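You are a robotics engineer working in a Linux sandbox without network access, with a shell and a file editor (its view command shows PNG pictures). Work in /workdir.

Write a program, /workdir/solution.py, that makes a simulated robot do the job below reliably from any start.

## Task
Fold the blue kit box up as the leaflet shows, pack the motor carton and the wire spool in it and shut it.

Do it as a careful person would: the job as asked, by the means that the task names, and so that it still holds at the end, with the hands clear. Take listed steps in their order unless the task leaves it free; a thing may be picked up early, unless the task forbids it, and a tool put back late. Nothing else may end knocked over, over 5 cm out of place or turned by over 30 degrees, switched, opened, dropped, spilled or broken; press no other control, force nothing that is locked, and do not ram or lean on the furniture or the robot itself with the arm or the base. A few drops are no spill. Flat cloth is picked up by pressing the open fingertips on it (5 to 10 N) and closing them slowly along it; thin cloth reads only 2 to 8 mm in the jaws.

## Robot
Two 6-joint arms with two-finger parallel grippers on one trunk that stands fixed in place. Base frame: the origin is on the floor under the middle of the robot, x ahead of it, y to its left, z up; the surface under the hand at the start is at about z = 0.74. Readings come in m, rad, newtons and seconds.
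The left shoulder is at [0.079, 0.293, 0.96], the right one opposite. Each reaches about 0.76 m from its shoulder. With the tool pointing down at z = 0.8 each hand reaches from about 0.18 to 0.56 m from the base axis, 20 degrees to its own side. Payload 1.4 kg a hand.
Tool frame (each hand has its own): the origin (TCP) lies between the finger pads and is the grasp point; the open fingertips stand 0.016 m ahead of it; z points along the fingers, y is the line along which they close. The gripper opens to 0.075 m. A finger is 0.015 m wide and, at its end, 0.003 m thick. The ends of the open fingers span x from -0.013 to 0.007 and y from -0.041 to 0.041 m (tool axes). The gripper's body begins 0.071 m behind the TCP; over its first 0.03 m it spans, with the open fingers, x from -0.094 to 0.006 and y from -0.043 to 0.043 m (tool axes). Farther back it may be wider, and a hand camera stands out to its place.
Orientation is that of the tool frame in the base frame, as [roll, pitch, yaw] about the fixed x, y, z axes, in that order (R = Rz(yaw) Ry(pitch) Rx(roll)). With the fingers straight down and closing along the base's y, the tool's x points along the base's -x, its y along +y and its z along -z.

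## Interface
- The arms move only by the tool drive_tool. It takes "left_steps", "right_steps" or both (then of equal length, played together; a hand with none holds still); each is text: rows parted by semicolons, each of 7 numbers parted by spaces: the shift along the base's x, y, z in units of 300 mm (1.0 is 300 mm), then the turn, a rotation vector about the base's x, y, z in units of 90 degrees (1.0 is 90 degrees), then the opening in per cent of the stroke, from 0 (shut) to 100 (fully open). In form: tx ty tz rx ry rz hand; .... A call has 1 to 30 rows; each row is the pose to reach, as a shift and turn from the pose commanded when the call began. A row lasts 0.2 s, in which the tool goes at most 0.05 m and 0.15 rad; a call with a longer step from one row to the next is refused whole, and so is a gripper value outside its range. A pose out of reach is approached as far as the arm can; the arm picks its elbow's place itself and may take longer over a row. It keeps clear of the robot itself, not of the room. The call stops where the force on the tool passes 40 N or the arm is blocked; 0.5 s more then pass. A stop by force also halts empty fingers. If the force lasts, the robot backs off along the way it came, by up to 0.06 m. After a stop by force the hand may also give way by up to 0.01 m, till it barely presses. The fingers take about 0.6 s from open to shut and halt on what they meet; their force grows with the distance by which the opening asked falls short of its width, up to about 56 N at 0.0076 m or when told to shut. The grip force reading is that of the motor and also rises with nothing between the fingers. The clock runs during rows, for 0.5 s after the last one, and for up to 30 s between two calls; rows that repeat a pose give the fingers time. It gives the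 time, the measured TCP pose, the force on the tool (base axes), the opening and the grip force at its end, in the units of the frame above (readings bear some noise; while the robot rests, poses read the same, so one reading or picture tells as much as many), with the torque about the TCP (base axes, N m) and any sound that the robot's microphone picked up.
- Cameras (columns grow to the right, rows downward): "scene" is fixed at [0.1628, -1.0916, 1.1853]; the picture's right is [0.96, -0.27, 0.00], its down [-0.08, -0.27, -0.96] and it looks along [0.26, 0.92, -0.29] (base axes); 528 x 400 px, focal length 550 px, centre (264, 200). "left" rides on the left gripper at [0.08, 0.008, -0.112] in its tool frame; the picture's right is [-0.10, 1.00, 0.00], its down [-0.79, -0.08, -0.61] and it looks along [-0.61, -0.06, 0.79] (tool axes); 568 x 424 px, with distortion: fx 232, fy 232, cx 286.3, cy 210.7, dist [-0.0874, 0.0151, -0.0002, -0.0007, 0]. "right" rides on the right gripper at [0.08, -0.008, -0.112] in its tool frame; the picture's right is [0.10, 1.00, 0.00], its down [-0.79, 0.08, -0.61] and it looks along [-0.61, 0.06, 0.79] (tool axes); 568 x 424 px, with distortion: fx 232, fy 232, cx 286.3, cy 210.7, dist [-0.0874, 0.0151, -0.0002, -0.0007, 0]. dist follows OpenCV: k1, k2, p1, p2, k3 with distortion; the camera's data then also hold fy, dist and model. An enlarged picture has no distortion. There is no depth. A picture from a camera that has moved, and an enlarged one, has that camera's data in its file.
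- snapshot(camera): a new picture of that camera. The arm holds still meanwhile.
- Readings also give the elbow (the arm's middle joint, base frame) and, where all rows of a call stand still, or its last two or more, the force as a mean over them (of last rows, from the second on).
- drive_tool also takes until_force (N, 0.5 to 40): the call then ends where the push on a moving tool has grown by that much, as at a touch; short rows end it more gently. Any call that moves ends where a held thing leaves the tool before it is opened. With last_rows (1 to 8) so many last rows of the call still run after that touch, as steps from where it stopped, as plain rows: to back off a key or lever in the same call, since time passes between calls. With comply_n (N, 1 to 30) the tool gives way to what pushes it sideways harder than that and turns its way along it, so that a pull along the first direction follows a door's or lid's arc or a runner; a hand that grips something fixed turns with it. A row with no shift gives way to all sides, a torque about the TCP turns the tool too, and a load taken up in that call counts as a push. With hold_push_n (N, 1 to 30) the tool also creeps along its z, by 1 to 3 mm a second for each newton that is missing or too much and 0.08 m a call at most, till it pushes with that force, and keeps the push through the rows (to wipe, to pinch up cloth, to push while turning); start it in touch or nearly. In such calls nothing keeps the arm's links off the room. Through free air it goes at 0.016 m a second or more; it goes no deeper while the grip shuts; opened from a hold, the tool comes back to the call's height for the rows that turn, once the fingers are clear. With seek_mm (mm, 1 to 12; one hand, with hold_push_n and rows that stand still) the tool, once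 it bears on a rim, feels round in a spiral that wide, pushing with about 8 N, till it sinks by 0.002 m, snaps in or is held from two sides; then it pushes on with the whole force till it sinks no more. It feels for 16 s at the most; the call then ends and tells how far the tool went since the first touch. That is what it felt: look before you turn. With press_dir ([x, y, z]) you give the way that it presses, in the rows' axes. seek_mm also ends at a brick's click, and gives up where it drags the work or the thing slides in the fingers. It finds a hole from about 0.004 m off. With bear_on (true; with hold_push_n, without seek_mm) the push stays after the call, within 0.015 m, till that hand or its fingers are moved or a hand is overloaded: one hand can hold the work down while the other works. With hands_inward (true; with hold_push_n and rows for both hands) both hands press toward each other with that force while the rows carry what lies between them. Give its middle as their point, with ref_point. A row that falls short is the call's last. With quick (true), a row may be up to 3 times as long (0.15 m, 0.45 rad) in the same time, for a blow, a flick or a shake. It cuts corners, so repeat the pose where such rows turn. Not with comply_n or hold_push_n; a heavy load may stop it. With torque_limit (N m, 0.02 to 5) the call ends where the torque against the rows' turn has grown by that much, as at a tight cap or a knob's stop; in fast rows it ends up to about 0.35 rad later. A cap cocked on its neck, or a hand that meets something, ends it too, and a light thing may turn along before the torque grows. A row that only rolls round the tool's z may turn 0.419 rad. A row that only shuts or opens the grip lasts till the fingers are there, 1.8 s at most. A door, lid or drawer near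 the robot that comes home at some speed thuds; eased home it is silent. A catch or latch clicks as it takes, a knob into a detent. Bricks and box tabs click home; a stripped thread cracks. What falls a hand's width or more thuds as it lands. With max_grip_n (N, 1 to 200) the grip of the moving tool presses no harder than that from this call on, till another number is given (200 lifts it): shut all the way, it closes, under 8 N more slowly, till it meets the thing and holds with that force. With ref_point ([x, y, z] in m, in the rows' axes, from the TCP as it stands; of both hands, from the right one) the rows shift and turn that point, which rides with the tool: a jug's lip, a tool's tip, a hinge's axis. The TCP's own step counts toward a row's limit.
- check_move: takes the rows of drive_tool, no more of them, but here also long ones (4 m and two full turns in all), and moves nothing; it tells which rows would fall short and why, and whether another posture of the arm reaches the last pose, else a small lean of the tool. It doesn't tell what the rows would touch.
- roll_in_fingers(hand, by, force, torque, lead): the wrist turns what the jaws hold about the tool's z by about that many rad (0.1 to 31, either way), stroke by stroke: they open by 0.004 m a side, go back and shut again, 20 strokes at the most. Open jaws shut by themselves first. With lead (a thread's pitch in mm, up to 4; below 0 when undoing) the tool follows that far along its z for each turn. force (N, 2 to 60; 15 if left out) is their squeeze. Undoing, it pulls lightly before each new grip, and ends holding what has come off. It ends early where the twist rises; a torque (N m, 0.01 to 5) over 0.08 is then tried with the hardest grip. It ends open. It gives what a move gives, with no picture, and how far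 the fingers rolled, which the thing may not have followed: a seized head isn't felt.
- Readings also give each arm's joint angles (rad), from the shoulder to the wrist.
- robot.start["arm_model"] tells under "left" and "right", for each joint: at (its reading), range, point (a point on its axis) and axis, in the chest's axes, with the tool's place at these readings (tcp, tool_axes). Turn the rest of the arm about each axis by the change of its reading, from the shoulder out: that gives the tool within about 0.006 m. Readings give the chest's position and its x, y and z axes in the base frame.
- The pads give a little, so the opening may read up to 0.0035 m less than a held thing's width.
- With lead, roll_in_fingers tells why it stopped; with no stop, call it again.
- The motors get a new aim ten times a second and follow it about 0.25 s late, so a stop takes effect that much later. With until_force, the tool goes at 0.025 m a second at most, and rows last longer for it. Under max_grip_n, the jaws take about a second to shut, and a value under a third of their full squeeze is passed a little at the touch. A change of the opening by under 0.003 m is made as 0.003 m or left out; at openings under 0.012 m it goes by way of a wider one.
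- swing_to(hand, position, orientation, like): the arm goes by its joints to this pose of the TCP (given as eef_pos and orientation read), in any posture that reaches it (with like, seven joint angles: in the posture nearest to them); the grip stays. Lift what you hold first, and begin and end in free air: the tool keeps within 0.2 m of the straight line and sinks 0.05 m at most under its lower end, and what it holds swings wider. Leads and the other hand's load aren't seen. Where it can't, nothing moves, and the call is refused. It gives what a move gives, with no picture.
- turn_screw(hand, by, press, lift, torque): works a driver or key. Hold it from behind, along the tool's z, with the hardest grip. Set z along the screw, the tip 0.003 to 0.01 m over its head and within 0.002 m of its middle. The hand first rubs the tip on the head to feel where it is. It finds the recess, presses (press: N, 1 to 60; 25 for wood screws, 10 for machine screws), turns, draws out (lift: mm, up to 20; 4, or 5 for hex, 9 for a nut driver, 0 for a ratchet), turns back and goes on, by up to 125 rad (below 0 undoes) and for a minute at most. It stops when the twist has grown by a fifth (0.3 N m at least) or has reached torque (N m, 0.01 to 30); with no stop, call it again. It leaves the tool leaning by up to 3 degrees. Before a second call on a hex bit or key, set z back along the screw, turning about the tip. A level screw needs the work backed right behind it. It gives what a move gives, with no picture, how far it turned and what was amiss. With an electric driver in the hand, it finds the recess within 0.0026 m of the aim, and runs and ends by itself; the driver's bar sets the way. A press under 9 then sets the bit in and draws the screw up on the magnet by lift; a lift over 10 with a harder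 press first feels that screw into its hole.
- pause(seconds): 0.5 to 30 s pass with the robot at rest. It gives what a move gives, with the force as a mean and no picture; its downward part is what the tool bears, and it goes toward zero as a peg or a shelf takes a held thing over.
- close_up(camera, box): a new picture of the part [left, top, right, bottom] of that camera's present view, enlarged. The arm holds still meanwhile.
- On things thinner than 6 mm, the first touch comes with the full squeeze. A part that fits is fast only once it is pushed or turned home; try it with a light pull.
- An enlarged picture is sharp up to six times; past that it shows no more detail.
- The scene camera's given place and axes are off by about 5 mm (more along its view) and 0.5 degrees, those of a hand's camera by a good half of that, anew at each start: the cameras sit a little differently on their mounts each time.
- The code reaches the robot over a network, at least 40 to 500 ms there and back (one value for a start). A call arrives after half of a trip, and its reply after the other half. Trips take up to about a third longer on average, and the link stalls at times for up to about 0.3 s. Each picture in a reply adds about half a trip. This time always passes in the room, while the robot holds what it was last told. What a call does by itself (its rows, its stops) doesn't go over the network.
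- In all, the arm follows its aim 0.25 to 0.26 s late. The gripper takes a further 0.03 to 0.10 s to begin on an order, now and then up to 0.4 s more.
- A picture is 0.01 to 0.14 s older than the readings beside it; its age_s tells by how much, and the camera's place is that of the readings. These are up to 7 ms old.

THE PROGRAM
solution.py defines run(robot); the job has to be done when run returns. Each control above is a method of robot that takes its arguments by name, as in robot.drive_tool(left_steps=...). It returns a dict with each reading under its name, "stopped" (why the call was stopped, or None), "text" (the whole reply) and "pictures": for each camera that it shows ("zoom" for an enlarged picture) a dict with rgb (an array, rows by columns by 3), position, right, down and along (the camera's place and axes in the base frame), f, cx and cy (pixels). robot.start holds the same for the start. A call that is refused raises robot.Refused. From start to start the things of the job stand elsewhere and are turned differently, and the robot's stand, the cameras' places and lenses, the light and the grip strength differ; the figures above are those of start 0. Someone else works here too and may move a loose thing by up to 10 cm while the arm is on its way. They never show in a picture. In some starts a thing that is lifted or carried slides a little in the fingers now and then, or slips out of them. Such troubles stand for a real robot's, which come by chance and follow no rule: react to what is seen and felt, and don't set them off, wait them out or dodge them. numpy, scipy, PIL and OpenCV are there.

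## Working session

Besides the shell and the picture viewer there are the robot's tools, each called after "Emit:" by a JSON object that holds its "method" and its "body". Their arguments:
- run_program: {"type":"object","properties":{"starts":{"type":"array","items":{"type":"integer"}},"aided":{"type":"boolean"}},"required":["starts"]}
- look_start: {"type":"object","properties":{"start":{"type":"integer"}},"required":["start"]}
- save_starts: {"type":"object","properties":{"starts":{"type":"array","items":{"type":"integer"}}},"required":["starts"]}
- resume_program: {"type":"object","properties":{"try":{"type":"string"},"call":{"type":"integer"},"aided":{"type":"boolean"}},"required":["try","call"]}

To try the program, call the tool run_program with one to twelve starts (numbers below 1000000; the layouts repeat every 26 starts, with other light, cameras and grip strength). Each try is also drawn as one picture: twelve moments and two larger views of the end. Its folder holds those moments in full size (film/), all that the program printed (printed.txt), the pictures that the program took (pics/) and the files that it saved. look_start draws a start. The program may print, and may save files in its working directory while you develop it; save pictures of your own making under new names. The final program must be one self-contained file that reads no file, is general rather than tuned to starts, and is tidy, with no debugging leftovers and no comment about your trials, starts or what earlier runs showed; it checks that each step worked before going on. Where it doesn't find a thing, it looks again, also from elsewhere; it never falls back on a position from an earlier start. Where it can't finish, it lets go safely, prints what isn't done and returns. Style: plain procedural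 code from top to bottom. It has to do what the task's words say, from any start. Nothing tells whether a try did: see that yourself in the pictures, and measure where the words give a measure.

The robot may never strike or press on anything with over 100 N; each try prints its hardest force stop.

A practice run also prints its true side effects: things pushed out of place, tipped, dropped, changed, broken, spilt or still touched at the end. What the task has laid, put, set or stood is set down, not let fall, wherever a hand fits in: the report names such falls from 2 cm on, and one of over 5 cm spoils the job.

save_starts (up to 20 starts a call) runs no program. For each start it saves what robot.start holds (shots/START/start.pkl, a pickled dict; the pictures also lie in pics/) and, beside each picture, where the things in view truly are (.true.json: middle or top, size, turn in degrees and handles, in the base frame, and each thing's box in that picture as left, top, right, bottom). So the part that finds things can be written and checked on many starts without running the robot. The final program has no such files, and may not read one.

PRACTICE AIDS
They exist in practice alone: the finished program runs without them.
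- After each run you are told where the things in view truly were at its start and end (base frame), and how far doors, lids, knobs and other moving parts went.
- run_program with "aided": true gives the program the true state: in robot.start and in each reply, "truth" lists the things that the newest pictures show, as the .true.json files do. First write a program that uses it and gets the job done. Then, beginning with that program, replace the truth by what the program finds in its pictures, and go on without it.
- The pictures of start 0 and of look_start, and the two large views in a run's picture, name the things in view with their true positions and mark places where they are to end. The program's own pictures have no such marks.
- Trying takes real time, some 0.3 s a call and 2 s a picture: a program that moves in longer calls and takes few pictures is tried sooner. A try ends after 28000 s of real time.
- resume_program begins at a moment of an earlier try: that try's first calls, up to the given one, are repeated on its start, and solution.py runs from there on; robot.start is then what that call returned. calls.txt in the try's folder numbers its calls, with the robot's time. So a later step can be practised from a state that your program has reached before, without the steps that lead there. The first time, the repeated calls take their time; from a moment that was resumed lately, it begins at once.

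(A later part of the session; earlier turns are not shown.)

```bash
cd /workdir && ls runs/101_start2005/pics/*.png | xargs -n1 basename | tr '\n' ' '; echo; grep -n snapshot runs/101_start2005/calls.txt | awk '{print $1,$2}' | tr '\n' ';'; echo; ls runs/101_start2005/film; cat dev/b.sh; cat dev/lg.sh; ls dev
```

```text
000_left.png 000_right.png 000_scene.png 005_left.png 007_left.png 011_right.png 013_right.png 017_left.png 019_left.png 022_left.png 039_left.png 042_right.png 044_right.png 047_right.png 066_right.png 069_right.png 108_right.png 144_right.png 170_right.png 172_right.png 174_right.png 177_right.png 179_right.png 181_right.png 183_right.png 186_right.png 188_right.png 191_left.png 194_left.png 196_left.png 198_left.png 200_left.png 203_left.png 205_left.png 207_left.png 210_left.png 231_left.png 240_right.png 247_right.png 268_left.png 271_right.png 276_left.png 294_right.png 309_right.png 314_left.png 331_right.png 337_left.png 
4:4 5.2;6:6 8.3;9:9 12.6;11:11 15.2;14:14 19.2;16:16 20.6;18:18 23.8;32:32 41.1;35:35 44.5;37:37 45.6;39:39 46.6;55:55 64.1;58:58 67.7;86:86 129.3;118:118 164.9;141:141 193.4;143:143 194.7;145:145 197.2;147:147 199.7;149:149 202.6;151:151 206.4;153:153 208.9;155:155 211.6;157:157 214.9;160:160 220.1;162:162 222.7;164:164 225.4;166:166 228.5;168:168 232.7;170:170 235.3;172:172 238.2;174:174 241.6;177:177 247.1;196:196 274.2;204:204 284.1;211:211 295.1;229:229 330.0;232:232 335.9;237:237 343.1;253:253 368.3;267:267 388.8;272:272 395.9;288:288 420.6;294:294 428.6;
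00_0s.png
01_24s.png
02_46s.png
03_69s.png
04_92s.png
05_115s.png
06_150s.png
07_187s.png
08_235s.png
09_297s.png
10_368s.png
11_451s.png
# usage: b.sh STOP TRIES [run stage] [extra.py]   builds the dev program;  b.sh final builds the final one
cd /workdir
python - "$@" <<'P'
import sys,glob,pickle
src="\n\n".join(open(f).read() for f in sorted(glob.glob('src/[a-y]_*.py')))
a=sys.argv[1:]
if a[0]!='final':
    extra=''
    if a[-1].endswith('.py'): extra=open(a.pop()).read()
    res=(a[2],int(a[3])) if len(a)>2 else None
    src+="\nSTOP=%d; TRIES=%d; RESUME=%r\n"%(int(a[0]),int(a[1]),res)+open('dev/harness.py').read()+"\n"+extra
    if res and res[1]<=40:
        for r0 in res[0].split(','):
            for f in sorted(glob.glob('runs/%s/stage%02d.pkl'%(r0 if '_' in r0 else r0+'_start*',res[1]))): print(f.split('/')[1],'call',pickle.load(open(f,'rb'))[2])
else:
    src=src.replace("    S.match = max(matches)\n","")
compile(src,'s','exec'); open('solution.py','w').write(src)
P
# lg.sh [run-glob] [from-stage] [to-stage]
d=/workdir/runs/$1; [ -n "$1" -a -d $d ] || d=$(ls -d /workdir/runs/${1:-*}* | tail -1); sed -n "/#### stage ${2:-[0-9]*} /,/#### stage ${3:-99} /p" $d/log.txt | grep -v '^  File\|^    [a-zr~^]\|^      \|^Traceback' | sed 's/  */ /g; s/box(\(-\?[01],\)\{3\}t0)//' | cut -c1-170
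__pycache__
ang.py
b.sh
bench.py
cal1.py
cal2.py
cal3.py
coll.py
dry.py
e1.py
e10.py
e11.py
e12.py
e13.py
e14.py
e15.py
e16.py
e17.py
e18.py
e19.py
e2.py
e20.py
e21.py
e22.py
e23.py
e24.py
e25.py
e26.py
e27.py
e28.py
e29.py
e3.py
e30.py
e31.py
e32.py
e33.py
e34.py
e35.py
e36.py
e37.py
e38.py
e39.py
e4.py
e40.py
e41.py
e42.py
e43.py
e44.py
e45.py
e46.py
e47.py
e48.py
e49.py
e5.py
e6.py
e7.py
e8.py
e9.py
ed.py
elb.py
final_v1.py
final_v2.py
fitcoll.py
fitk.py
harness.py
kin.py
lg.sh
lib0.py
lib1.py
lk.py
load.py
lstat.py
mk.sh
mont.py
off.py
pc.py
r1.py
r2.py
spheres.pkl
srch.py
t1.py
t2.py
t3.py
t4.py
t5.py
t6.py
t7.py
tk.py
vb.py
vc.py
vis.py
x1.py
x2.py
x3.py
x4.py
x_body.py
x_coll.py
```

```bash
cd /workdir && cat dev/z_dev.py 2>/dev/null || ls src dev/*.py; sh dev/lg.sh 102_start2005 5 7 | cut -c1-220 | head -120
```

```text
dev/ang.py
dev/bench.py
dev/cal1.py
dev/cal2.py
dev/cal3.py
dev/coll.py
dev/dry.py
dev/e1.py
dev/e10.py
dev/e11.py
dev/e12.py
dev/e13.py
dev/e14.py
dev/e15.py
dev/e16.py
dev/e17.py
dev/e18.py
dev/e19.py
dev/e2.py
dev/e20.py
dev/e21.py
dev/e22.py
dev/e23.py
dev/e24.py
dev/e25.py
dev/e26.py
dev/e27.py
dev/e28.py
dev/e29.py
dev/e3.py
dev/e30.py
dev/e31.py
dev/e32.py
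dev/e33.py
dev/e34.py
dev/e35.py
dev/e36.py
dev/e37.py
dev/e38.py
dev/e39.py
dev/e4.py
dev/e40.py
dev/e41.py
dev/e42.py
dev/e43.py
dev/e44.py
dev/e45.py
dev/e46.py
dev/e47.py
dev/e48.py
dev/e49.py
dev/e5.py
dev/e6.py
dev/e7.py
dev/e8.py
dev/e9.py
dev/ed.py
dev/elb.py
dev/final_v1.py
dev/final_v2.py
dev/fitcoll.py
dev/fitk.py
dev/harness.py
dev/kin.py
dev/lib0.py
dev/lib1.py
dev/lk.py
dev/load.py
dev/lstat.py
dev/mont.py
dev/off.py
dev/pc.py
dev/r1.py
dev/r2.py
dev/srch.py
dev/t1.py
dev/t2.py
dev/t3.py
dev/t4.py
dev/t5.py
dev/t6.py
dev/t7.py
dev/tk.py
dev/vb.py
dev/vc.py
dev/vis.py
dev/x1.py
dev/x2.py
dev/x3.py
dev/x4.py
dev/x_body.py
dev/x_coll.py

src:
a_head.py
b_arm.py
c_see.py
d_moves.py
e_steps.py
#### stage 5 fold the right side up call 118 top -0.0 time 152.3 real 81
 119 l travel -61 88 106 > -59 92 108  
LOOK 120 l 310/0.79 ok [403.1 -13. 3.4] err [-0.1 -0.3 0.1] sR 0/0 sL 3/-0 cpu1.7
 121 l travel -55 317 150 > -58 314 149  
 122 l travel -55 108 78 > -57 111 80  
 123 l -55 108 11 > -56 108 13 F-0,0,1 g0  
 124 l -55 108 3 > -60 112 3 F-1,1,9 g0  
 125 r travel -55 -108 78 > -54 -111 78  
 126 r -55 -108 11 > -52 -109 13 F-1,0,1 g0  
 127 r -55 -108 11 > -55 -108 11 b-2,1,-2 F0,-1,2 g0  
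 128 r -55 -108 3 > -61 -110 2 b-2,1,-2 F-3,-3,9 g0  
 129 l -54 119 3 > -47 129 4 F-1,-0,5 g0 box(6,12,-3,t0) 
 129 r -60 -96 3 > -61 -91 3 b-2,1,-2 F-4,-5,9 g0 box(6,12,-3,t0) 
 130 l -51 124 3 > -49 127 4 F2,2,9 g0 box(7,14,-3,t0) 
 130 r -64 -91 3 > -62 -90 2 b-2,1,-2 F1,-2,8 g0 box(7,14,-3,t0) 
 131 l -51 124 3 > -49 128 4 F-0,1,8 g0 box(7,14,-3,t0) 
 131 r -64 -91 3 > -62 -90 3 b-2,1,-2 F-2,-1,8 g0 box(7,14,-3,t0) 
 132 l -51 124 3 > -49 128 4 F-0,2,7 g0 box(7,14,-3,t0) 
 132 r -64 -91 3 > -61 -90 3 b-2,1,-2 F3,1,8 g0 box(7,14,-3,t0) 
 133 l -49 128 74 > -48 131 71 F0,-2,-0 g0 box(7,14,-3,t0) 
 133 r -61 -90 73 > -63 -91 71 F-1,1,-1 g0 box(7,14,-3,t0) 
 134 r travel -70 -300 150 > -70 -301 147 box(9,1,0,t0) 
 135 l travel -66 85 106 > -66 85 104 box(9,1,0,t0) 
LOOK 136 l 314/0.83 ok [408.7 0.6 0.1] err [-0.6 -0.7 -0.2] sR 0/-0 sL 2/-0 cpu1.7
 137 l travel -10 109 78 > -9 110 79  
 138 l -10 109 11 > -8 110 12 F-0,0,2 g0  
 139 l -10 109 3 > -13 116 2 F1,-0,16 g0  
 140 r travel -66 -85 106 > -63 -85 108  
LOOK 141 r 287/0.83 ok [409.2 1.9 0. ] err [-0. 0.7 -0.3] cpu0.2
 142 r travel -20 -117 52 > -23 -112 53  
 143 r -20 -107 1 > -18 -109 6 F-2,-3,6 g75  
 144 r -20 -72 3 > -20 -90 4 F-1,-5,3 g75  
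 145 r -20 -112 52 > -22 -117 50 F4,2,-2 g75 box(0,-1,0,t2) sL=2 wL=2 
 146 r -20 -112 97 > -22 -116 94 F-0,-1,-0 g75 box(0,-1,0,t2) 
 147 r travel -66 -85 106 > -65 -88 105 box(0,-1,0,t2) 
LOOK 148 r 280/0.85 ok [408.5 2.2 0.2] err [-0.8 0.9 -0.1] cpu0.1
 149 r travel 5 -152 80 > 5 -152 82 box(1,-1,0,t2) 
 150 r 5 -139 40 > 4 -141 43 F-1,-0,2 g45 box(1,-1,0,t2) 
 151 r 5 -133 20 > 4 -134 22 F-0,-1,2 g45 box(1,-1,0,t2) 
 152 r 5 -133 26 > 5 -135 23 F0,-1,-2 g45 box(1,-1,0,t2) 
 153 r 5 -91 25 > 5 -94 23 F-1,-1,2 g45 box(1,-1,0,t5) sL=4 
 154 r 5 -91 25 > 6 -90 24 b-0,3,0 F-1,-1,0 g45 box(1,-1,0,t6) 
 155 r 5 -98 9 > 6 -90 16 F1,1,2 g3 box(1,-1,0,t5) sR=24 
 156 r 5 -55 123 > 4 -50 124 F-1,-1,-1 g3 box(-1,19,-1,t40) sR=28 sL=29 bk=7 
 157 l -13 113 85 > -18 113 83 F-0,0,-0 g0 box(-1,19,-1,t37) sR=32 sL=17 bk=1 
 158 l travel -78 298 150 > -75 297 149 box(-0,19,-1,t37) 
 159 r 5 -89 17 > 5 -85 23 F-2,-2,2 g3 box(1,0,0,t6) sR=71 sL=12 
 160 r 5 -81 9 > 7 -79 14 F-1,-2,0 g3 box(-0,5,0,t3) sR=106 bk=-0 
 161 r 5 -94 16 > 4 -92 15 F-0,1,1 g3 box(-1,-5,0,t3) sR=61 
 162 r 4 -92 15 > 4 -92 15 F-1,-0,0 g3 box(-1,-5,0,t3) 
 163 r jaws 24 > 23.8 box(-1,-5,0,t0) 
 164 r -25 -120 72 > -24 -118 71 F2,1,-3 g24 box(-1,-5,0,t0) 
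 165 r travel -79 -302 150 > -79 -303 150 box(-1,-5,0,t0) 
 166 l travel -66 85 106 > -63 86 107 box(-1,-5,0,t0) 
LOOK 167 l 293/0.82 ok [406.9 -2. 0.4] err [-0.3 0.7 0.1] sR 60/60 sL 14/12 cpu1.7
#### stage 6 fold the left side up call 167 top -0.0 time 232.1 real 132
 168 l travel -75 303 150 > -74 303 146  
 169 r travel -67 -84 106 > -64 -85 107  
LOOK 170 r 276/0.91 ok [406.3 -1.5 0.4] err [-1. 1.2 0.1] sL 13/12 cpu1.1
 171 r travel 10 -40 78 > 8 -39 78  
 172 r 10 -40 11 > 10 -40 13 F-1,0,2 g0  
 173 r 10 -40 3 > 5 -47 1 F-0,-0,14 g0  
 174 l travel -65 85 106 > -66 84 107  
LOOK 175 l 238/0.78 ok [407.3 -2. 0.4] err [0.1 0.8 0.1] sR 63/60 cpu0.2
 176 l travel 5 152 80 > 6 154 80  
 177 l 5 139 40 > 6 141 42 F-0,1,1 g45  
 178 l 5 133 20 > 5 134 24 F-2,2,5 g45  
 179 l 5 133 26 > 4 134 24 F1,1,-1 g45  
 180 l 5 91 25 > 7 99 24 F-2,3,2 g45  sL=18 
 181 l 5 91 25 > 9 94 24 b-2,-8,0 F-0,5,2 g45  sL=21 
 182 l 5 91 25 > 8 93 24 b-5,-10,0 F1,7,4 g46  
 183 l 5 91 25 > 9 92 24 b-8,-12,0 F-1,9,4 g45  
 184 l 5 98 9 > 7 99 11 F-2,1,1 g2  sR=60 sL=32 
 185 l 5 82 13 > 9 82 18 F-1,2,2 g2  sL=104 
 186 l 5 94 15 > 6 93 17 F3,1,1 g2  sL=60 
 187 l 6 93 17 > 7 94 17 F1,0,-0 g2  
 188 l jaws 24 > 24.0  sL=58
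 189 l -24 125 72 > -21 127 70 F3,-1,-2 g24  
 190 l travel -75 303 150 > -75 299 152  
 191 r 3 -45 85 > 2 -44 81 F-0,-0,-1 g0  
 192 r travel -67 -84 106 > -66 -85 105  
LOOK 193 r 261/0.93 ok [407. -1.2 0.5] err [-0.2 1.5 0.2] sL 58/58 cpu1.2
#### end 7 call 193 time 274.7 real 158
```

```bash
cd /workdir && python - <<'P'
from PIL import Image, ImageDraw
d='runs/101_start2005/pics/'
n=['231_left','240_right','247_right','268_left','271_right','276_left','294_right','309_right','314_left']
W=Image.new('RGB',(568*3,424*3))
for i,x in enumerate(n):
    im=Image.open(d+x+'.png').convert('RGB'); ImageDraw.Draw(im).text((5,5),x,fill=(255,255,0)); W.paste(im,(568*(i%3),424*(i//3)))
W.save('/tmp/m.png')
P
cat dev/harness.py
```

```text
# ---- dev harness
import pickle, time, sys, traceback
np.set_printoptions(precision=1, suppress=True, linewidth=220)
_LOG = open('log.txt', 'w'); _T = {}; _N = [0]
_SH = {'left side':'sL','right side':'sR','left front ear':'feL','right front ear':'feR','left back ear':'beL','right back ear':'beR','front':'fr','top':'top','inner':'in','back':'bk','flap':'flap','lid':'lid','left wing':'wL','right wing':'wR'}
_TN = {'front wall':'front','wall top':'top','inner wall':'inner','back wall':'back','lid flap':'flap','left lid wing':'left wing','right lid wing':'right wing'}
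def say(*a): print(*a, file=_LOG, flush=True)
class _Robot:
    def __init__(s, r): s.r = r; s.start = r.start; s.Refused = r.Refused; s.up(r.start)
    def up(s, rep):
        for t in rep.get('truth', []): _T[t['name']] = t
        _T['fresh'] = [t['name'] for t in rep.get('truth', [])]
    def __getattr__(s, k):
        def f(**kw):
            _N[0] += 1; rep = getattr(s.r, k)(**kw); s.up(rep)
            if k == 'drive_tool':
                odd = [l for l in rep['text'].split('\n') if ': [' not in l and not l.startswith(('time','left_','right_','truth','stops so far'))] + ([rep['stopped'][:90]] if rep['stopped'] and 'stopped in' not in rep['text'] else [])
                if odd: say('   !', _N[0], ' | '.join(odd)[:200])
            return rep
        return f
def _true():
    A = {_TN.get(k[13:], k[13:]): t['now'] for k, t in _T.items() if k != 'fresh' and 'now' in t and k in _T['fresh']}
    t = _T.get('blue kit box')
    return (None, A, 0) if t is None else (np.r_[np.array(t['centre'][:2]) * 1e3, wrap(t['yaw'] + 90)], A, t['tilt'])
def _state():
    p, A, tilt = _true()
    if p is None: return ''
    d = p - S.state[-3:] - getattr(S, 'off', 0); d[:2] = (box_frame()[0].T @ np.r_[d[:2], 0])[:2]
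    last = getattr(S, 'lastA', {}); ch = {k: a for k, a in A.items() if abs(a - last.get(k, 0)) >= 1.5}; S.lastA = {**last, **ch}
    return 'box(%.0f,%.0f,%.0f,t%.0f) ' % (*d, tilt) + ' '.join('%s=%.0f' % (_SH[k], a) for k, a in ch.items())
sys.path.insert(0, '/workdir/dev'); from coll import clearance
def _gap():
    g = clearance(forward, joints(LEFT), joints(RIGHT)); return 'GAP %.0f' % g if g < 0 else ''
_mt = move_together
def move_together(paths, **o):
    low = {h: min(inverse(h, *motor_pose(h, p, joints(h))[0][:2], joints(h))[1] for p in ps[-1:] + ps[:1]) for h, ps in paths.items()}
    ok = _mt(paths, **o)
    for h, ps in paths.items():
        say(' ', _N[0], HAND[h][0], '%.0f %.0f %.0f' % tuple(ps[-1][0]), '> %.0f %.0f %.0f' % tuple(fingertip(h)[0]), 'b%.0f,%.0f,%.0f' % tuple(box_frame()[0].T @ S.arm[h].bias) if length(S.arm[h].bias) > 0 else '',
            'F%.0f,%.0f,%.0f' % tuple(box_frame()[0].T @ reading(h, 'force')), 'g%.0f' % jaw_gap(h), _state(), '' if ok else 'CUT', 'REACH %.2f' % low[h] if low[h] < 0.04 else '', _gap())
    return ok
_tr = travel
def travel(h, pose, **o):
    mg = inverse(h, *motor_pose(h, pose)[0][:2])[1]; ok = _tr(h, pose, **o)
    say(' ', _N[0], HAND[h][0], 'travel %.0f %.0f %.0f' % tuple(pose[0]), '> %.0f %.0f %.0f' % tuple(fingertip(h)[0]), _state(), '' if ok else 'CUT', 'REACH %.2f' % mg if mg < 0.04 else '', _gap())
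    return ok
_dr = drive; _CALLS = open('calls.pkl', 'wb')
def drive(*a, **o):
    ok = _dr(*a, **o); pickle.dump((_N[0], pickle.dumps({k: v for k, v in vars(S).items() if k != 'robot'})), _CALLS); _CALLS.flush(); return ok
_sj = set_jaws
def set_jaws(h, gap, *a, **o):
    ok = _sj(h, gap, *a, **o); say(' ', _N[0], HAND[h][0], 'jaws %.0f > %.1f' % (gap, jaw_gap(h)), _state()); return ok
_mb = match_box; _F = []
def match_box(*a):
    f = _mb(*a); _F.append('%d/%.2f%s' % (f.count, f.quality, '' if f.trusted else '?')); return f
_lk = look
def look(h, *unknown, **o):
    _F.clear(); n = _N[0] + 1; keep = {k: v for k, v in vars(S).items() if k != 'robot'}
    keep = pickle.dumps((keep, h, unknown, o, n)); t0 = time.process_time()
    ok = _lk(h, *unknown, **o); p, A, tilt = _true(); e = ''
    pickle.dump((keep, p, A), _LOOKS); _LOOKS.flush()
    if p is not None:
        if o.get('moved') == 0.1: S.off = p - S.state[-3:]
        e = 'err %s ' % (S.state[-3:] - p + getattr(S, 'off', 0)) + ' '.join('%s %.0f/%.0f' % (_SH[k], S.angles[k], a) for k, a in A.items() if abs(S.angles[k] - a) > 3 or k in unknown or (k in ('back', 'flap') and 'lid' in unknown))
    else: e = ' '.join('%s %.0f' % (_SH[k], S.angles[k]) for k in unknown)
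    say('LOOK', n, HAND[h][0], *_F, 'ok' if ok else 'FAILED', S.state[-3:], e, 'cpu%.1f' % (time.process_time() - t0))
    return ok
_fi = find_item
def find_item(h, name, *a):
    r = _fi(h, name, *a); t = _T.get('motor carton' if name == 'carton' else 'wire spool')
    say('ITEM', _N[0], name, r, 'true %s z%.0f t%s' % (np.r_[np.array(t['centre'][:2]) * 1e3, t['yaw']] - getattr(S, 'off', 0), t['centre'][2] * 1e3, t['tilt']) if t else '')
    return r
def zoom(point=(0, 0, 30), size=350):
    c = S.scene; d = to_base((np.array(point, float), np.eye(3), 0))[0] / 1e3 - c['position']; z = d @ c['along']
    u = c['cx'] + c['f'] * (d @ c['right']) / z; v = c['cy'] + c['f'] * (d @ c['down']) / z; w = c['f'] * size / 1e3 / z / 2; hh = w * 400 / 528
    S.robot.close_up(camera='scene', box=[int(max(0, u - w)), int(max(0, v - hh)), int(min(528, u + w)), int(min(400, v + hh))])
_LOOKS = open('looks.pkl', 'wb')
def run(robot):
    r = _Robot(robot); first = 0; t0 = time.time()
    global RESUME
    if RESUME and '_' not in RESUME[0]:
        import glob
        def far(d):
            try: k = pickle.load(open(d + '/stage%02d.pkl' % RESUME[1], 'rb'))[0]['reply']
            except OSError: return 1e9
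            return abs(k['time'] - robot.start['time']) + 100 * sum(np.abs(np.subtract(k[h + '_joint angles'], robot.start[h + '_joint angles'])).sum() for h in ('left', 'right'))
        RESUME = (min((d for r0 in RESUME[0].split(',') for d in glob.glob('/workdir/runs/%s_start*' % r0)), key=far).split('/')[-1], RESUME[1]); print('from', RESUME)
    if RESUME:
        if RESUME[1] > 40:
            f = open('/workdir/runs/%s/calls.pkl' % RESUME[0], 'rb')
            while _N[0] != RESUME[1]: _N[0], keep = pickle.load(f)
            keep = pickle.loads(keep); first = STOP - 1; STEPS[first] = ('exp', exp)
        else: keep, first, _N[0] = pickle.load(open('/workdir/runs/%s/stage%02d.pkl' % RESUME, 'rb'))
        vars(S).update(keep); S.robot = r
        if not hasattr(S, 'locked'):
            S.locked = {'base'}
            if S.clicks: S.angles.update({'front': 90, 'top': 80, 'inner': 99, 'left side': 90, 'right side': 90, 'left front ear': 90, 'right front ear': 90}); S.locked |= {'front', 'top', 'inner', 'left side', 'right side', 'left front ear', 'right front ear'}
        for a in S.arm.values(): vars(a).setdefault('push', np.zeros(3)); vars(a).setdefault('adrift', True)
        S.reply = {**S.reply, **{k: v for k, v in robot.start.items() if k.startswith(('left', 'right'))}}
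    else:
        begin(r); S.scene = {k: v for k, v in robot.start['pictures']['scene'].items() if k != 'rgb'}
        S.reply = {k: v for k, v in S.reply.items() if k != 'pictures'}
    summary = []
    for number, (text, step) in list(enumerate(STEPS))[first:STOP]:
        pickle.dump(({k: v for k, v in vars(S).items() if k != 'robot'}, number, _N[0]), open('stage%02d.pkl' % number, 'wb'))
        say('#### stage', number, text, 'call', _N[0], 'top %.1f' % _true()[1].get('top', 0), 'time', S.reply['time'], 'real %.0f' % (time.time() - t0)); tries = [0]
        def counted():
            tries[0] += 1
            if tries[0] > 1: say('#### again', number, 'call', _N[0])
            if tries[0] > TRIES: raise Unfinished('dev limit')
            return step()
        try: done = attempt(counted)
        except Exception as e:
            say(traceback.format_exc()); print('stage', number, repr(e)[:150]); done = False
        if tries[0] > 1: summary.append('%d x%d' % (number, tries[0]))
        if not done: print('FAILED stage', number, text, 'call', _N[0]); break
    else:
        number += 1
        pickle.dump(({k: v for k, v in vars(S).items() if k != 'robot'}, number, _N[0]), open('stage%02d.pkl' % number, 'wb'))
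    say('#### end', number, 'call', _N[0], 'time', S.reply['time'], 'real %.0f' % (time.time() - t0))
    print('end', number, 'calls', _N[0], 'retries', summary)
```

View /tmp/m.png

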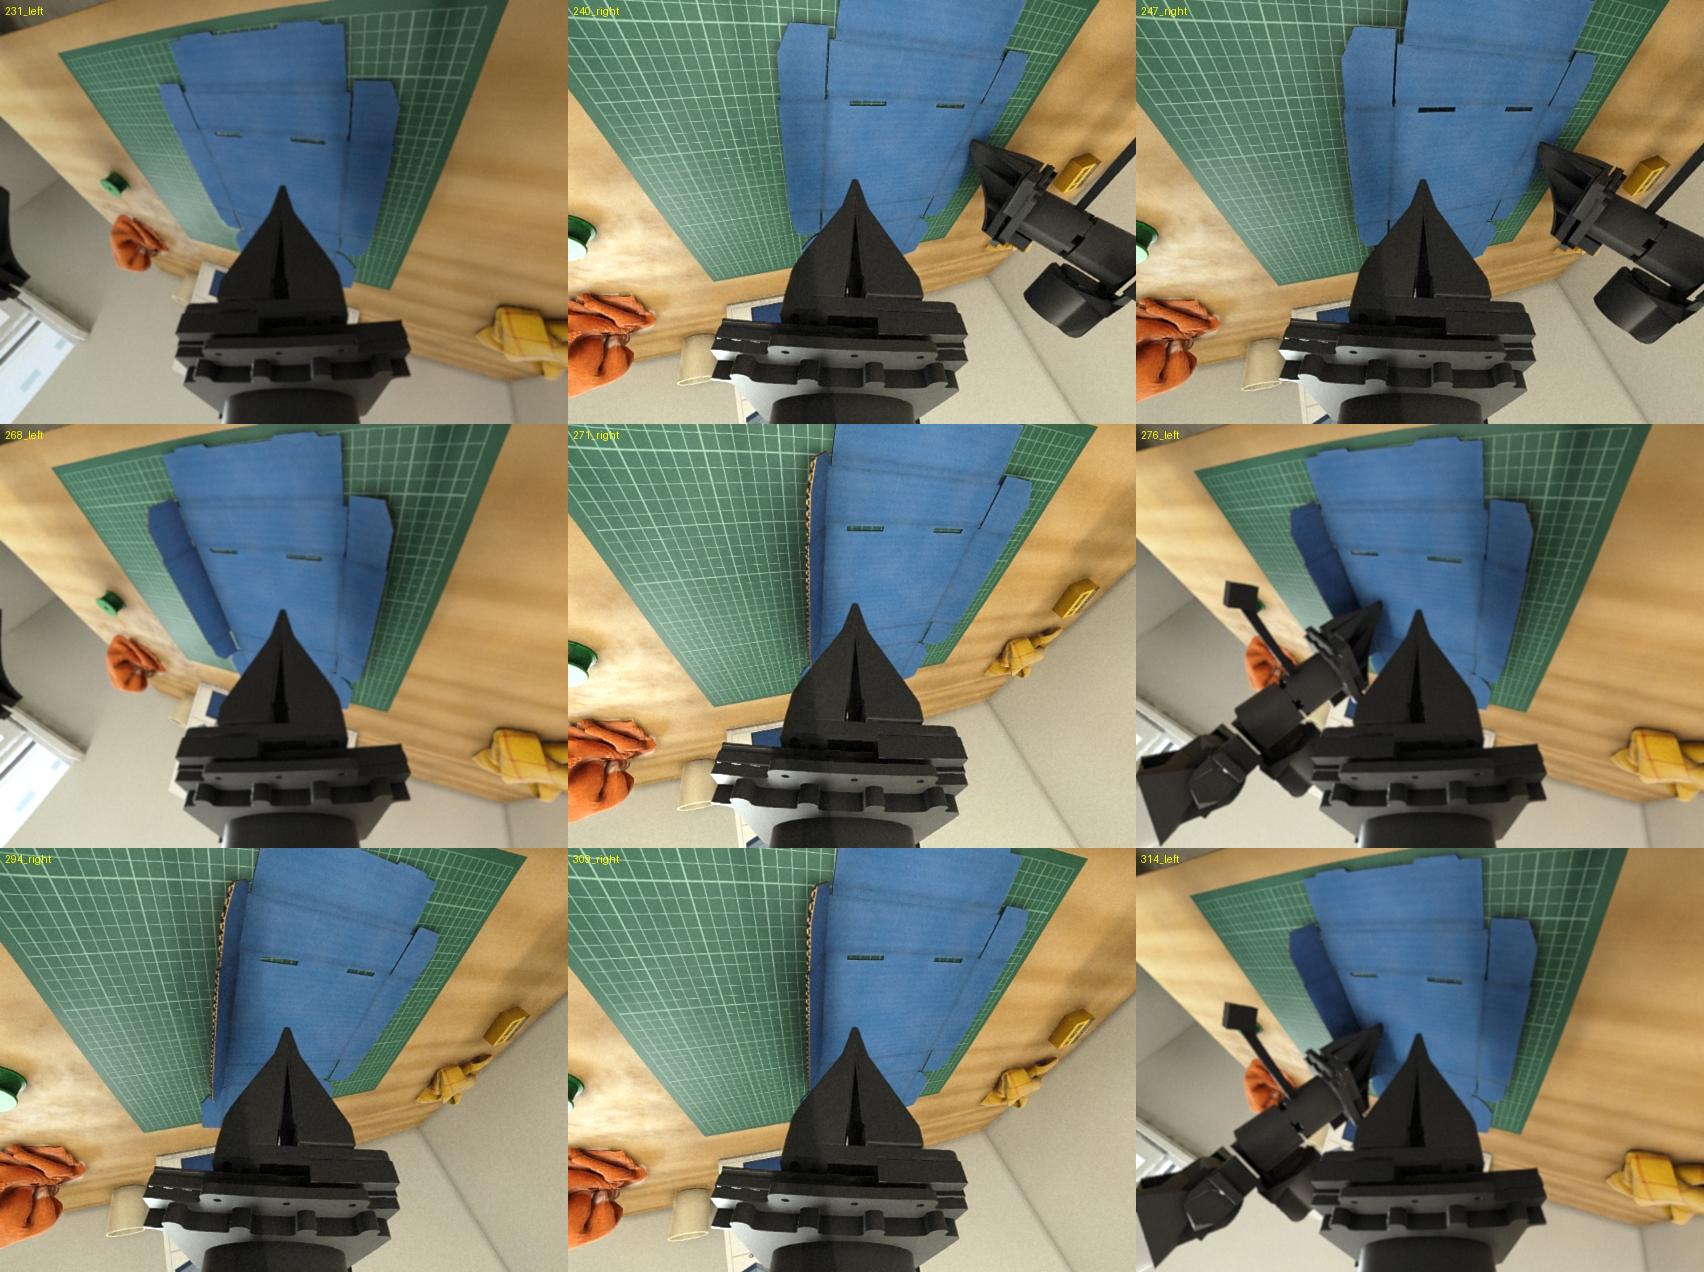

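```bash
cd /workdir && for d in runs/09[0-9]_* runs/102_*; do [ -f $d/log.txt ] || continue; a=$(sed -n '/#### stage 5 /,/#### stage 6 /p' $d/log.txt | grep LOOK | tail -1 | grep -o 'sR.*sL [-0-9/]*'); [ -n "$a" ] || continue; b=$(sed -n '/#### stage 5 /,/#### stage 6 /p' $d/log.txt | grep ' r 5 -55 123' | sed 's/  */ /g' | cut -d'>' -f2 | head -1); c=$(sed -n '/#### stage 6 /,/#### stage 7 /p' $d/log.txt | grep ' l 5 91 25' | sed 's/  */ /g' | cut -d'>' -f2 | awk '{printf "%s,%s %s %s| ", $2,$3,$4,$5}'); echo "$(basename $d) $a | $b | $c"; done | cut -c1-250
```

```text
090_start13 sR 61/61 sL 17/15 |  4 -51 123 F1,1,-1 g3 box(-3,20,-1,t40) sR=28 bk=9 sL=34  | 99,23 F-1,3,-0 g46| 94,23 b-2,-7,0 F-0,3,0| 92,23 b-5,-10,0 F1,5,1| 
090_start2 sR 60/60 sL 12/10 |  3 -52 122 F-0,-0,-2 g3 box(-1,18,-1,t38) sR=30 bk=5 sL=24  | 101,25 F-4,9,8 g46| 96,25 b-3,-9,0 F-1,8,4| 93,25 b-7,-13,0 F0,8,4| 92,25 b-12,-15,0 F0,9,5| 
090_start3 sR 60/59 sL 8/7 |  3 -54 124 F-1,-1,-1 g3 box(-0,18,-0,t37) sR=31 bk=3 sL=19  | 102,24 F-2,7,5 g45| 96,24 b-3,-10,0 F-3,11,8| 93,24 b-7,-15,0 F-0,8,4| 92,24 b-12,-16,0 F1,7,4| 
094_start122 sR 55/61 sL 14/14 |  3 -51 122 F0,1,-1 g3 box(-3,19,-1,t40) sR=29 sL=30 bk=8  | 99,23 F0,5,0 g45| 95,23 b-1,-7,0 F-1,6,3| 91,23 b-4,-10,0 F-0,4,1| 91,24 b-7,-10,0 F3,4,-0| 
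094_start123 sR 62/61 sL 18/16 |  5 -50 124 F-0,0,-2 g3 box(-1,20,-1,t41) sR=28 bk=10 sL=35 wL=3  | 98,21 F-0,2,-2 g45| 95,20 b-2,-6,0 F1,4,-0| 92,20 b-4,-10,0 F2,5,-1| 
094_start125 sR 59/59 sL 16/15 |  2 -50 122 F-0,1,-1 g3 box(-1,20,0,t40) sR=28 bk=9 sL=32  | 99,25 F-1,4,3 g45| 94,25 b-3,-7,0 F0,5,2| 92,25 b-8,-10,0 F1,6,3| 91,25 b-11,-11,0 F2,4,1| 
094_start126 sR 61/60 sL 17/15 |  2 -48 124 F-1,-1,-2 g3 box(-2,20,-0,t41) sR=28 bk=9 sL=34  | 98,24 F0,2,-1 g45| 93,24 b-1,-6,0 F2,3,-2| 92,24 b-3,-8,0 F2,4,-1| 
094_start128 sR 61/60 sL 17/14 |  3 -49 124 F0,0,-2 g3 box(-1,19,-1,t41) sR=27 bk=8 sL=32  | 99,23 F-1,3,2 g44| 95,23 b-2,-7,0 F-1,6,2| 94,23 b-4,-11,0 F0,7,1| 91,24 b-7,-13,0 F3,6,-1| 
094_start129 sR 60/61 sL 18/17 |  3 -53 118 F0,1,-1 g3 box(-2,19,-1,t39) sR=29 sL=37 wL=4 bk=11  | 97,22 F-2,3,2 g45| 93,22 b0,-6,0 F-1,3,2| 
094_start42 sR 60/60 sL 18/15 |  5 -50 124 F-2,-0,-1 g3 box(-0,20,-0,t41) sR=27 bk=9 sL=34  | 99,24 F-1,2,-1 g45| 95,24 b-3,-7,0 F0,5,1| 92,24 b-6,-11,0 F1,4,-1| 91,24 b-9,-12,0 F2,3,-1| 
096_start1016 sR 61/61 sL 17/15 |  3 -51 118 F-0,-0,-1 g3 box(-1,18,-0,t39) sR=30 sL=34 bk=9  | 98,25 F-1,3,2 g45| 94,24 b0,-6,0 F-1,5,2| 90,25 b-1,-9,0 F-1,4,1| 
096_start1017 sR 61/61 sL 16/15 |  3 -50 123 F-0,0,-1 g3 box(-1,18,-0,t40) sR=29 bk=9 sL=33  | 98,23 F-0,2,0 g45| 93,23 b-1,-6,0 F-1,4,1| 
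096_start1024 sR 59/59 sL 17/15 |  3 -50 123 F-1,-0,-1 g3 box(-2,20,-0,t40) sR=27 sL=33 bk=9  | 99,21 F-4,5,3 g45| 95,21 b-1,-7,0 F-1,7,2| 90,21 b-3,-11,0 F1,6,1| 
096_start1026 sR 61/60 sL 18/17 |  4 -50 122 F-1,1,-1 g3 box(-2,19,-0,t41) sR=27 bk=10 sL=36  | 98,23 F-1,3,2 g45| 92,23 b-0,-6,0 F-1,3,1| 
097_start1020 sR 62/62 sL 17/16 |  6 -50 124 F-1,-0,-1 g2 box(-0,20,1,t40) sR=29 bk=9 sL=34  | 97,24 F1,2,1 g46| 95,24 b-2,-6,0 F-0,4,2| 91,24 b-4,-10,0 F-0,4,2| 
097_start1022 sR 62/61 sL 16/16 |  4 -48 124 F-0,0,-1 g3 box(0,20,-1,t41) sR=27 sL=34 bk=9  | 98,23 F-2,4,2 g45| 95,23 b-3,-6,0 F-1,6,3| 92,23 b-6,-10,0 F1,5,0| 91,23 b-9,-11,0 F2,5,1| 
097_start1027 sR 60/60 sL 19/17 |  3 -50 123 F-0,1,-3 g3 box(-2,22,-1,t41) sR=27 bk=10 sL=37 wL=3  | 98,22 F-0,3,1 g45| 93,22 b-1,-6,0 F1,2,0| 
097_start1030 sR 61/59 sL 18/17 |  4 -49 123 F-1,-0,-3 g3 box(-2,20,0,t41) sR=26 bk=10 sL=36 wL=3  | 98,24 F1,3,0 g45| 96,24 b-2,-6,0 F-0,6,2| 95,24 b-4,-10,0 F-2,8,4| 89,24 b-7,-14,0 F1,2,1| 
097_start1031 sR 61/60 sL 17/15 |  3 -52 121 F-2,1,-1 g3 box(-1,19,-1,t40) sR=28 sL=34 bk=9  | 98,23 F-1,3,2 g45| 94,23 b-1,-6,0 F-1,3,2| 91,23 b-2,-9,0 F-1,7,7| 
097_start1032 sR 59/59 sL 12/11 |  1 -53 122 F0,-0,-0 g4 box(-3,17,-1,t38) sR=30 sL=26 bk=6  | 100,24 F-1,4,2 g45| 95,23 b-3,-8,0 F-1,6,3| 94,23 b-7,-12,0 F1,7,1| 93,24 b-11,-15,0 F1,8,1| 
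097_start1033 sR 63/61 sL 18/18 |  3 -49 123 F-0,1,-2 g2 box(-2,19,-1,t42) sR=27 bk=11 sL=38  | 96,22 F-2,1,0 g45| 92,21 b0,-4,0 F-1,1,1| 
102_start2005 sR 60/60 sL 14/12 |  4 -50 124 F-1,-1,-1 g3 box(-1,19,-1,t40) sR=28 sL=29 bk=7  | 99,24 F-2,3,2 g45| 94,24 b-2,-8,0 F-0,5,2| 93,24 b-5,-10,0 F1,7,4| 92,24 b-8,-12,0 F-1,9,4| 
```

```bash
cd /workdir && for d in runs/0[89][0-9]_* runs/102_*; do [ -f $d/log.txt ] || continue; s=$(sed -n '/#### stage 5 /,/#### stage 6 /p' $d/log.txt | sed 's/  */ /g'); a=$(echo "$s" | grep LOOK | tail -1 | grep -o 'sL [-0-9/]*'); [ -n "$a" ] || continue; b=$(echo "$s" | grep ' l -10 109 3 ' | cut -d'>' -f2 | head -1); c=$(echo "$s" | grep ' r -20 -112 52' | cut -d'>' -f2 | head -1); e=$(echo "$s" | grep -A1 ' r 5 -55 123' | tail -1 | cut -d'>' -f1); echo "$(basename $d) $a | $b | $c | $e"; done | cut -c1-200
```

```text
083_start0 sL 10/8 |  |  -21 -112 49 F2,1,-1 g74 box(-1,1,0,t1)  | 
083_start1 sL 14/12 |  |  -21 -113 51 F3,1,0 g75 box(1,-1,0,t2) sL=2 wL=2  | 
083_start2 sL 11/9 |  |  -20 -111 51 F3,2,-1 g75 box(1,-1,-0,t1)  | 
083_start3 sL 13/11 |  |  -19 -109 50 F4,2,-2 g75 box(1,-2,-0,t3) sL=3 wL=2  | 
084_start0 sL 12/10 |  |  -22 -112 51 F0,0,0 g75 box(-2,0,0,t1)  |  152 l -17 118 85 
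084_start1 sL 14/12 |  |  -22 -111 51 F3,2,-1 g75 box(0,-1,0,t4) sL=4 wL=2  |  140 l -16 116 85 
084_start15 sL 13/11 |  |  -18 -114 47 F5,1,-2 g75 box(0,-0,-0,t2) sL=2 wL=2  |  166 l -18 116 85 
084_start2 sL 13/11 |  |  -21 -112 50 F5,2,-1 g75 box(0,-1,-0,t2) sL=2 wL=2  |  156 l -17 116 85 
084_start3 sL 14/13 |  |  -23 -112 50 F2,1,0 g75 box(1,-1,-0,t2) sL=2 wL=2  |  153 l -13 116 85 
084_start8 sL 14/12 |  |  -21 -113 50 F-0,1,-0 g75 box(1,-1,-0,t3) sL=2 wL=2  |  151 l -17 117 85 
085_start10 sL 19/18 |  |  -22 -113 49 F5,1,-1 g74 box(-3,1,0,t7) sL=7 wL=2  |  145 l -14 113 85 
085_start17 sL 13/12 |  |  -19 -111 50 F3,0,-0 g75 box(1,-2,-0,t3) sL=2 wL=2  |  192 l -15 115 85 
085_start20 sL 14/13 |  |  -17 -114 51 F0,1,-2 g75 box(1,-1,-0,t2) sL=2 wL=2  |  211 l -9 113 85 
085_start4 sL 16/14 |  |  -19 -111 48 F3,2,-1 g75 box(0,-1,0,t3) sL=3 wL=2  |  165 l -15 116 85 
085_start5 sL 13/12 |  |  -20 -112 51 F3,2,-1 g75 box(0,-1,-0,t3) sL=3 wL=2  |  137 l -15 116 85 
085_start6 sL 17/16 |  |  -19 -113 51 F2,1,1 g75 box(0,1,-0,t7) sL=7 wL=2  |  225 l -9 113 85 
085_start7 sL 15/13 |  |  -22 -112 50 F1,0,-1 g75 box(0,-2,-1,t2) sL=2 wL=2  |  152 l -13 115 85 
085_start9 sL 18/16 |  |  -21 -113 50 F-3,-1,1 g75 box(-1,-1,-0,t1)  |  181 l -15 114 85 
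086_start0 sL 14/12 |  |  -22 -112 52 F3,2,-0 g75 box(-1,-0,0,t3) sL=3 wL=2  |  150 l -16 117 85 
086_start10 sL 16/15 |  |  -21 -112 50 F2,1,-0 g75 box(-0,1,-0,t2) sL=2  |  144 l -13 116 85 
086_start17 sL 11/10 |  |  -22 -114 51 F3,2,-1 g74 box(1,-2,-0,t2) sL=2  |  180 l -15 117 85 
086_start20 sL 14/12 |  |  -20 -110 46 F3,2,-1 g74 box(-0,-1,-0,t3) sL=3 wL=2  |  161 l -14 116 85 
086_start4 sL 16/14 |  |  -19 -112 47 F-1,0,0 g75 box(1,-1,-1,t3) sL=3 wL=2  |  133 l -15 116 85 
086_start6 sL 14/13 |  |  -20 -112 49 F4,2,-1 g75 box(-0,-1,-0,t5) sL=5 wL=2  |  159 l -15 117 85 
086_start7 sL 12/10 |  |  -24 -113 45 F2,1,0 g75 box(1,-1,-0,t1)  |  152 l -15 116 85 
086_start9 sL 15/14 |  |  -23 -114 50 F3,3,-0 g75 box(-0,0,0,t3) sL=2  |  150 l -17 117 85 
087_start10 sL 17/15 |  |  -22 -114 48 F-0,-0,0 g75 box(0,-1,1,t3) sL=3 wL=2  |  162 l -11 114 85 
087_start12 sL 13/12 |  |  -19 -112 49 F-0,0,0 g75 box(0,-0,0,t0)  |  208 l -17 116 85 
087_start17 sL 12/11 |  |  -19 -37 147 F0,0,0 g74 box(-1,1,-1,t2) sL=2 wL=2 CUT  |  163 l -16 114 85 
087_start20 sL 14/12 |  |  -20 -113 50 F3,1,-1 g75 box(1,-1,-0,t3) sL=3 wL=2  |  142 l -17 116 85 
087_start4 sL 15/13 |  |  -18 -110 47 F3,1,-0 g75 box(0,-0,0,t3) sL=3 wL=2  |  132 l -13 117 85 
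087_start6 sL 16/15 |  |  -23 -115 47 F3,2,-2 g75 box(0,-0,-0,t6) sL=6 wL=2  |  155 l -13 116 85 
087_start7 sL 13/12 |  |  -25 -113 47 F3,2,-1 g75 box(1,-1,0,t2) sL=2 wL=2  |  154 l -16 115 85 
087_start9 sL 18/16 |  |  -16 -110 46 F6,3,-2 g75 box(0,0,-1,t8) sL=8 wL=2  |  148 l -15 114 85 
090_start1 sL 14/12 |  |  -23 -112 50 F6,2,-2 g75 box(1,-2,-0,t3) sL=3 wL=2  |  155 l -15 116 85 
090_start11 sL 14/12 |  |  -19 -112 47 F-2,-1,-0 g75 box(1,-1,-0,t2) sL=2 wL=2  |  130 l -14 115 85 
090_start13 sL 17/15 |  |  -21 -112 51 F4,2,0 g75 box(-1,-0,0,t3) sL=3 wL=2  |  138 l -14 114 85 
090_start15 sL 14/13 |  |  -19 -111 48 F4,2,-1 g75 box(-4,-6,0,t2) sL=2 wL=2  |  158 l -21 110 85 
090_start2 sL 12/10 |  |  -22 -110 50 F5,1,-1 g75 box(0,-1,-0,t1)  |  151 l -15 116 85 
090_start3 sL 8/7 |  |  -22 -113 49 F3,2,-0 g75 box(-0,-1,-0,t1)  |  140 l -14 118 85 
090_start5 sL 16/13 |  |  -20 -38 146 F0,0,1 g75 box(-2,-0,-1,t3) sL=3 CUT  |  159 l -18 114 85 
090_start8 sL 17/16 |  |  -21 -114 49 F4,2,-0 g75 box(1,-1,-0,t6) sL=6 wL=2  |  149 l -17 114 85 
094_start122 sL 14/14 |  -17 116 -0 F1,0,16 g0 box(-1,1,0,t0)  |  -21 -113 47 F-1,-0,0 g75 box(-1,-2,-0,t2) sL=2  |  132 l -18 113 85 
094_start123 sL 18/16 |  -14 114 2 b-2,-1,-2 F-1,3,19 g0 box(-0,1,0,t0)  |  -22 -110 51 F4,3,-0 g75 box(0,-1,0,t4) sL=4 wL=2  |  141 l -15 112 85 
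094_start125 sL 16/15 |  -16 116 2 F1,-0,17 g0 box(-0,0,0,t0)  |  -22 -111 49 F4,3,-1 g75 box(1,-1,-0,t4) sL=3 wL=2  |  131 l -16 114 85 
094_start126 sL 17/15 |  -16 114 3 F-2,1,16 g0 box(-0,0,-0,t0)  |  -23 -111 50 F5,3,-1 g75 box(-0,-1,-0,t2) sL=2  |  137 l -16 113 85 
094_start127 sL 16/15 |  -15 113 2 b-2,1,-2 F-0,-1,17 g0 box(-0,0,-0,t0)  |  -19 -113 51 F4,2,-1 g75 box(0,-1,-0,t3) sL=3 wL=2  |  148 l -16 112 85 
094_start128 sL 17/14 |  -14 115 1 b-1,-2,-2 F-0,1,18 g0 box(1,-0,-0,t0)  |  -21 -115 48 F3,2,-1 g75 box(0,-2,-0,t3) sL=3 wL=2  |  153 l -15 114 85 
094_start129 sL 18/17 |  -12 115 3 b-1,-1,-4 F0,1,20 g0 box(-0,1,1,t0)  |  -23 -115 50 F5,2,-1 g75 box(0,-1,0,t4) sL=4 wL=2  |  162 l -12 113 85 
094_start130 sL 15/14 |  -14 115 2 F-0,-1,17 g0 box(0,-0,-0,t0)  |  -17 -108 51 F5,2,-1 g74 box(-0,-2,-0,t3) sL=3 wL=2  |  132 l -15 114 85 
094_start144 sL 18/16 |  -14 115 2 b-1,-1,-3 F-3,1,20 g0 box(0,1,0,t0)  |  -18 -115 46 F2,1,-0 g75 box(-0,-1,0,t3) sL=3 wL=2  |  131 l -15 113 85 
094_start42 sL 18/15 |  -13 114 2 F0,1,18 g0 box(-0,-1,-0,t0)  |  -21 -113 47 F4,2,-2 g75 box(1,-2,-0,t2) sL=2  |  131 l -13 113 85 
096_start1015 sL 17/15 |  -15 114 2 b-2,-1,-3 F-1,1,17 g0 box(1,1,0,t0)  |  -23 -111 51 F5,2,-1 g75 box(1,-1,0,t3) sL=3 wL=2  |  153 l -16 111 85 
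096_start1016 sL 17/15 |  -14 114 2 b1,2,-4 F0,-1,17 g0 box(0,1,1,t0)  |  -20 -110 48 F5,3,-1 g75 box(1,-1,0,t4) wL=2 sL=4  |  157 l -14 112 85 
096_start1017 sL 16/15 |  -14 114 2 b-0,1,-3 F2,0,17 g0 box(0,0,-0,t0)  |  -21 -112 49 F5,3,-1 g75 box(0,-1,-0,t3) sL=3 wL=2  |  159 l -15 113 85 
096_start1018 sL 17/15 |  -15 115 1 F2,-1,17 g0 box(-1,1,-0,t0)  |  -20 -110 46 F0,0,-1 g75 box(0,-1,-0,t3) sL=3 wL=2  |  161 l -15 112 85 
096_start1019 sL 19/17 |  -14 112 3 b-2,0,-3 F-0,1,18 g0 box(1,1,0,t0)  |  -22 -112 50 F4,2,-1 g75 box(0,-2,-0,t3) sL=3 wL=2  |  134 l -17 110 85 
096_start1021 sL 17/15 |  -14 115 1 b0,1,-3 F-3,1,18 g0 box(1,1,0,t0)  |  -23 -110 48 F4,1,-1 g75 box(0,-2,-0,t4) sL=3 wL=2  |  151 l -15 113 85 
096_start1023 sL 17/14 |  -15 116 1 F1,1,15 g0 box(0,1,-0,t0)  |  -20 -111 49 F3,2,-1 g75 box(0,-1,0,t3) sL=3 wL=2  |  135 l -15 114 85 
096_start1024 sL 17/15 |  -13 116 3 F-1,1,17 g0 box(-1,0,1,t0)  |  -21 -111 48 F-0,1,-1 g75 box(-1,0,1,t3) sL=3 wL=2  |  141 l -13 114 85 
096_start1025 sL 13/12 |  -14 115 3 F0,1,17 g0 box(-1,-1,-0,t0)  |  -20 -112 48 F4,1,-1 g75 box(0,-2,-0,t4) sL=3 wL=2  |  144 l -13 115 85 
096_start1026 sL 18/17 |  -16 115 2 F-0,0,16 g0 box(1,0,0,t0)  |  -22 -110 50 F3,2,-1 g75 box(1,-1,-0,t0)  |  190 l -14 113 85 
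097_start1020 sL 17/16 |  -14 116 4 F-2,1,18 g0 box(0,2,1,t0)  |  -21 -113 49 F4,1,-1 g75 box(-0,0,1,t4) sL=4 wL=2  |  157 l -16 113 85 
097_start1022 sL 16/16 |  -15 114 1 b-1,1,-3 F0,0,17 g0 box(1,0,0,t0)  |  -21 -109 47 F2,1,-0 g75 box(1,-0,-0,t3) sL=3 wL=2  |  145 l -15 112 85 
097_start1027 sL 19/17 |  -14 114 4 F-1,0,18 g0 box(-1,2,-0,t0)  |  -20 -112 48 F-1,-0,-0 g74 box(-1,0,0,t3) sL=3 wL=2  |  152 l -15 112 85 
097_start1028 sL 19/17 |  -15 114 2 b-1,1,-2 F-3,-0,18 g0 box(0,1,0,t0)  |  -23 -110 47 F3,2,-1 g75 box(-0,-1,0,t2) sL=2  |  131 l -15 112 85 
097_start1029 sL 16/15 |  -15 115 2 b-3,0,-1 F1,0,17 g0 box(-0,1,-0,t0)  |  -20 -111 48 F-2,0,0 g75 box(-1,-0,-0,t4) sL=4 wL=2  |  176 l -16 112 85 
097_start1030 sL 18/17 |  -14 114 2 b-1,0,-2 F-1,1,18 g0 box(1,1,0,t0)  |  -21 -110 50 F5,2,-2 g75 box(1,-2,-0,t3) sL=3 wL=2  |  134 l -16 112 85 
097_start1031 sL 17/15 |  -15 114 2 b-2,-1,-2 F1,3,18 g0 box(0,1,-1,t0)  |  -20 -111 49 F2,1,-0 g75 box(1,-1,-1,t2) sL=2  |  175 l -15 112 85 
097_start1032 sL 12/11 |  -17 115 1 F3,-2,14 g0 box(-1,-0,-0,t0)  |  -21 -110 50 F5,3,-2 g75 box(-1,-1,-0,t3) sL=3  |  171 l -17 114 85 
097_start1033 sL 18/18 |  -14 115 3 b-2,-1,-3 F-3,1,19 g0 box(-0,0,-0,t0)  |  -22 -112 49 F3,2,-1 g75 box(-0,-1,-0,t0)  |  186 l -17 112 85 
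097_start1034 sL 16/14 |  -16 115 2 b-3,1,-2 F0,1,18 g0 box(0,0,-0,t0)  |  -21 -112 49 F4,2,-1 g74 box(0,-1,-0,t3) sL=3 wL=2  |  143 l -16 113 85 
097_start1035 sL 15/15 |  -16 114 1 F1,-0,16 g0 box(-0,1,0,t0)  |  -20 -113 49 F3,2,-1 g75 box(-0,-0,0,t3) sL=2  |  135 l -16 113 85 
097_start1036 sL 17/16 |  -14 115 2 b-2,-1,-3 F-1,1,18 g0 box(-0,0,1,t0)  |  -21 -111 52 F4,2,-1 g75 box(-0,-1,1,t3) sL=3 wL=2  |  142 l -14 113 85 
102_start2005 sL 14/12 |  -13 116 2 F1,-0,16 g0 box(1,1,0,t0)  |  -22 -117 50 F4,2,-2 g75 box(0,-1,0,t2) sL=2 wL=2  |  157 l -13 113 85 
```

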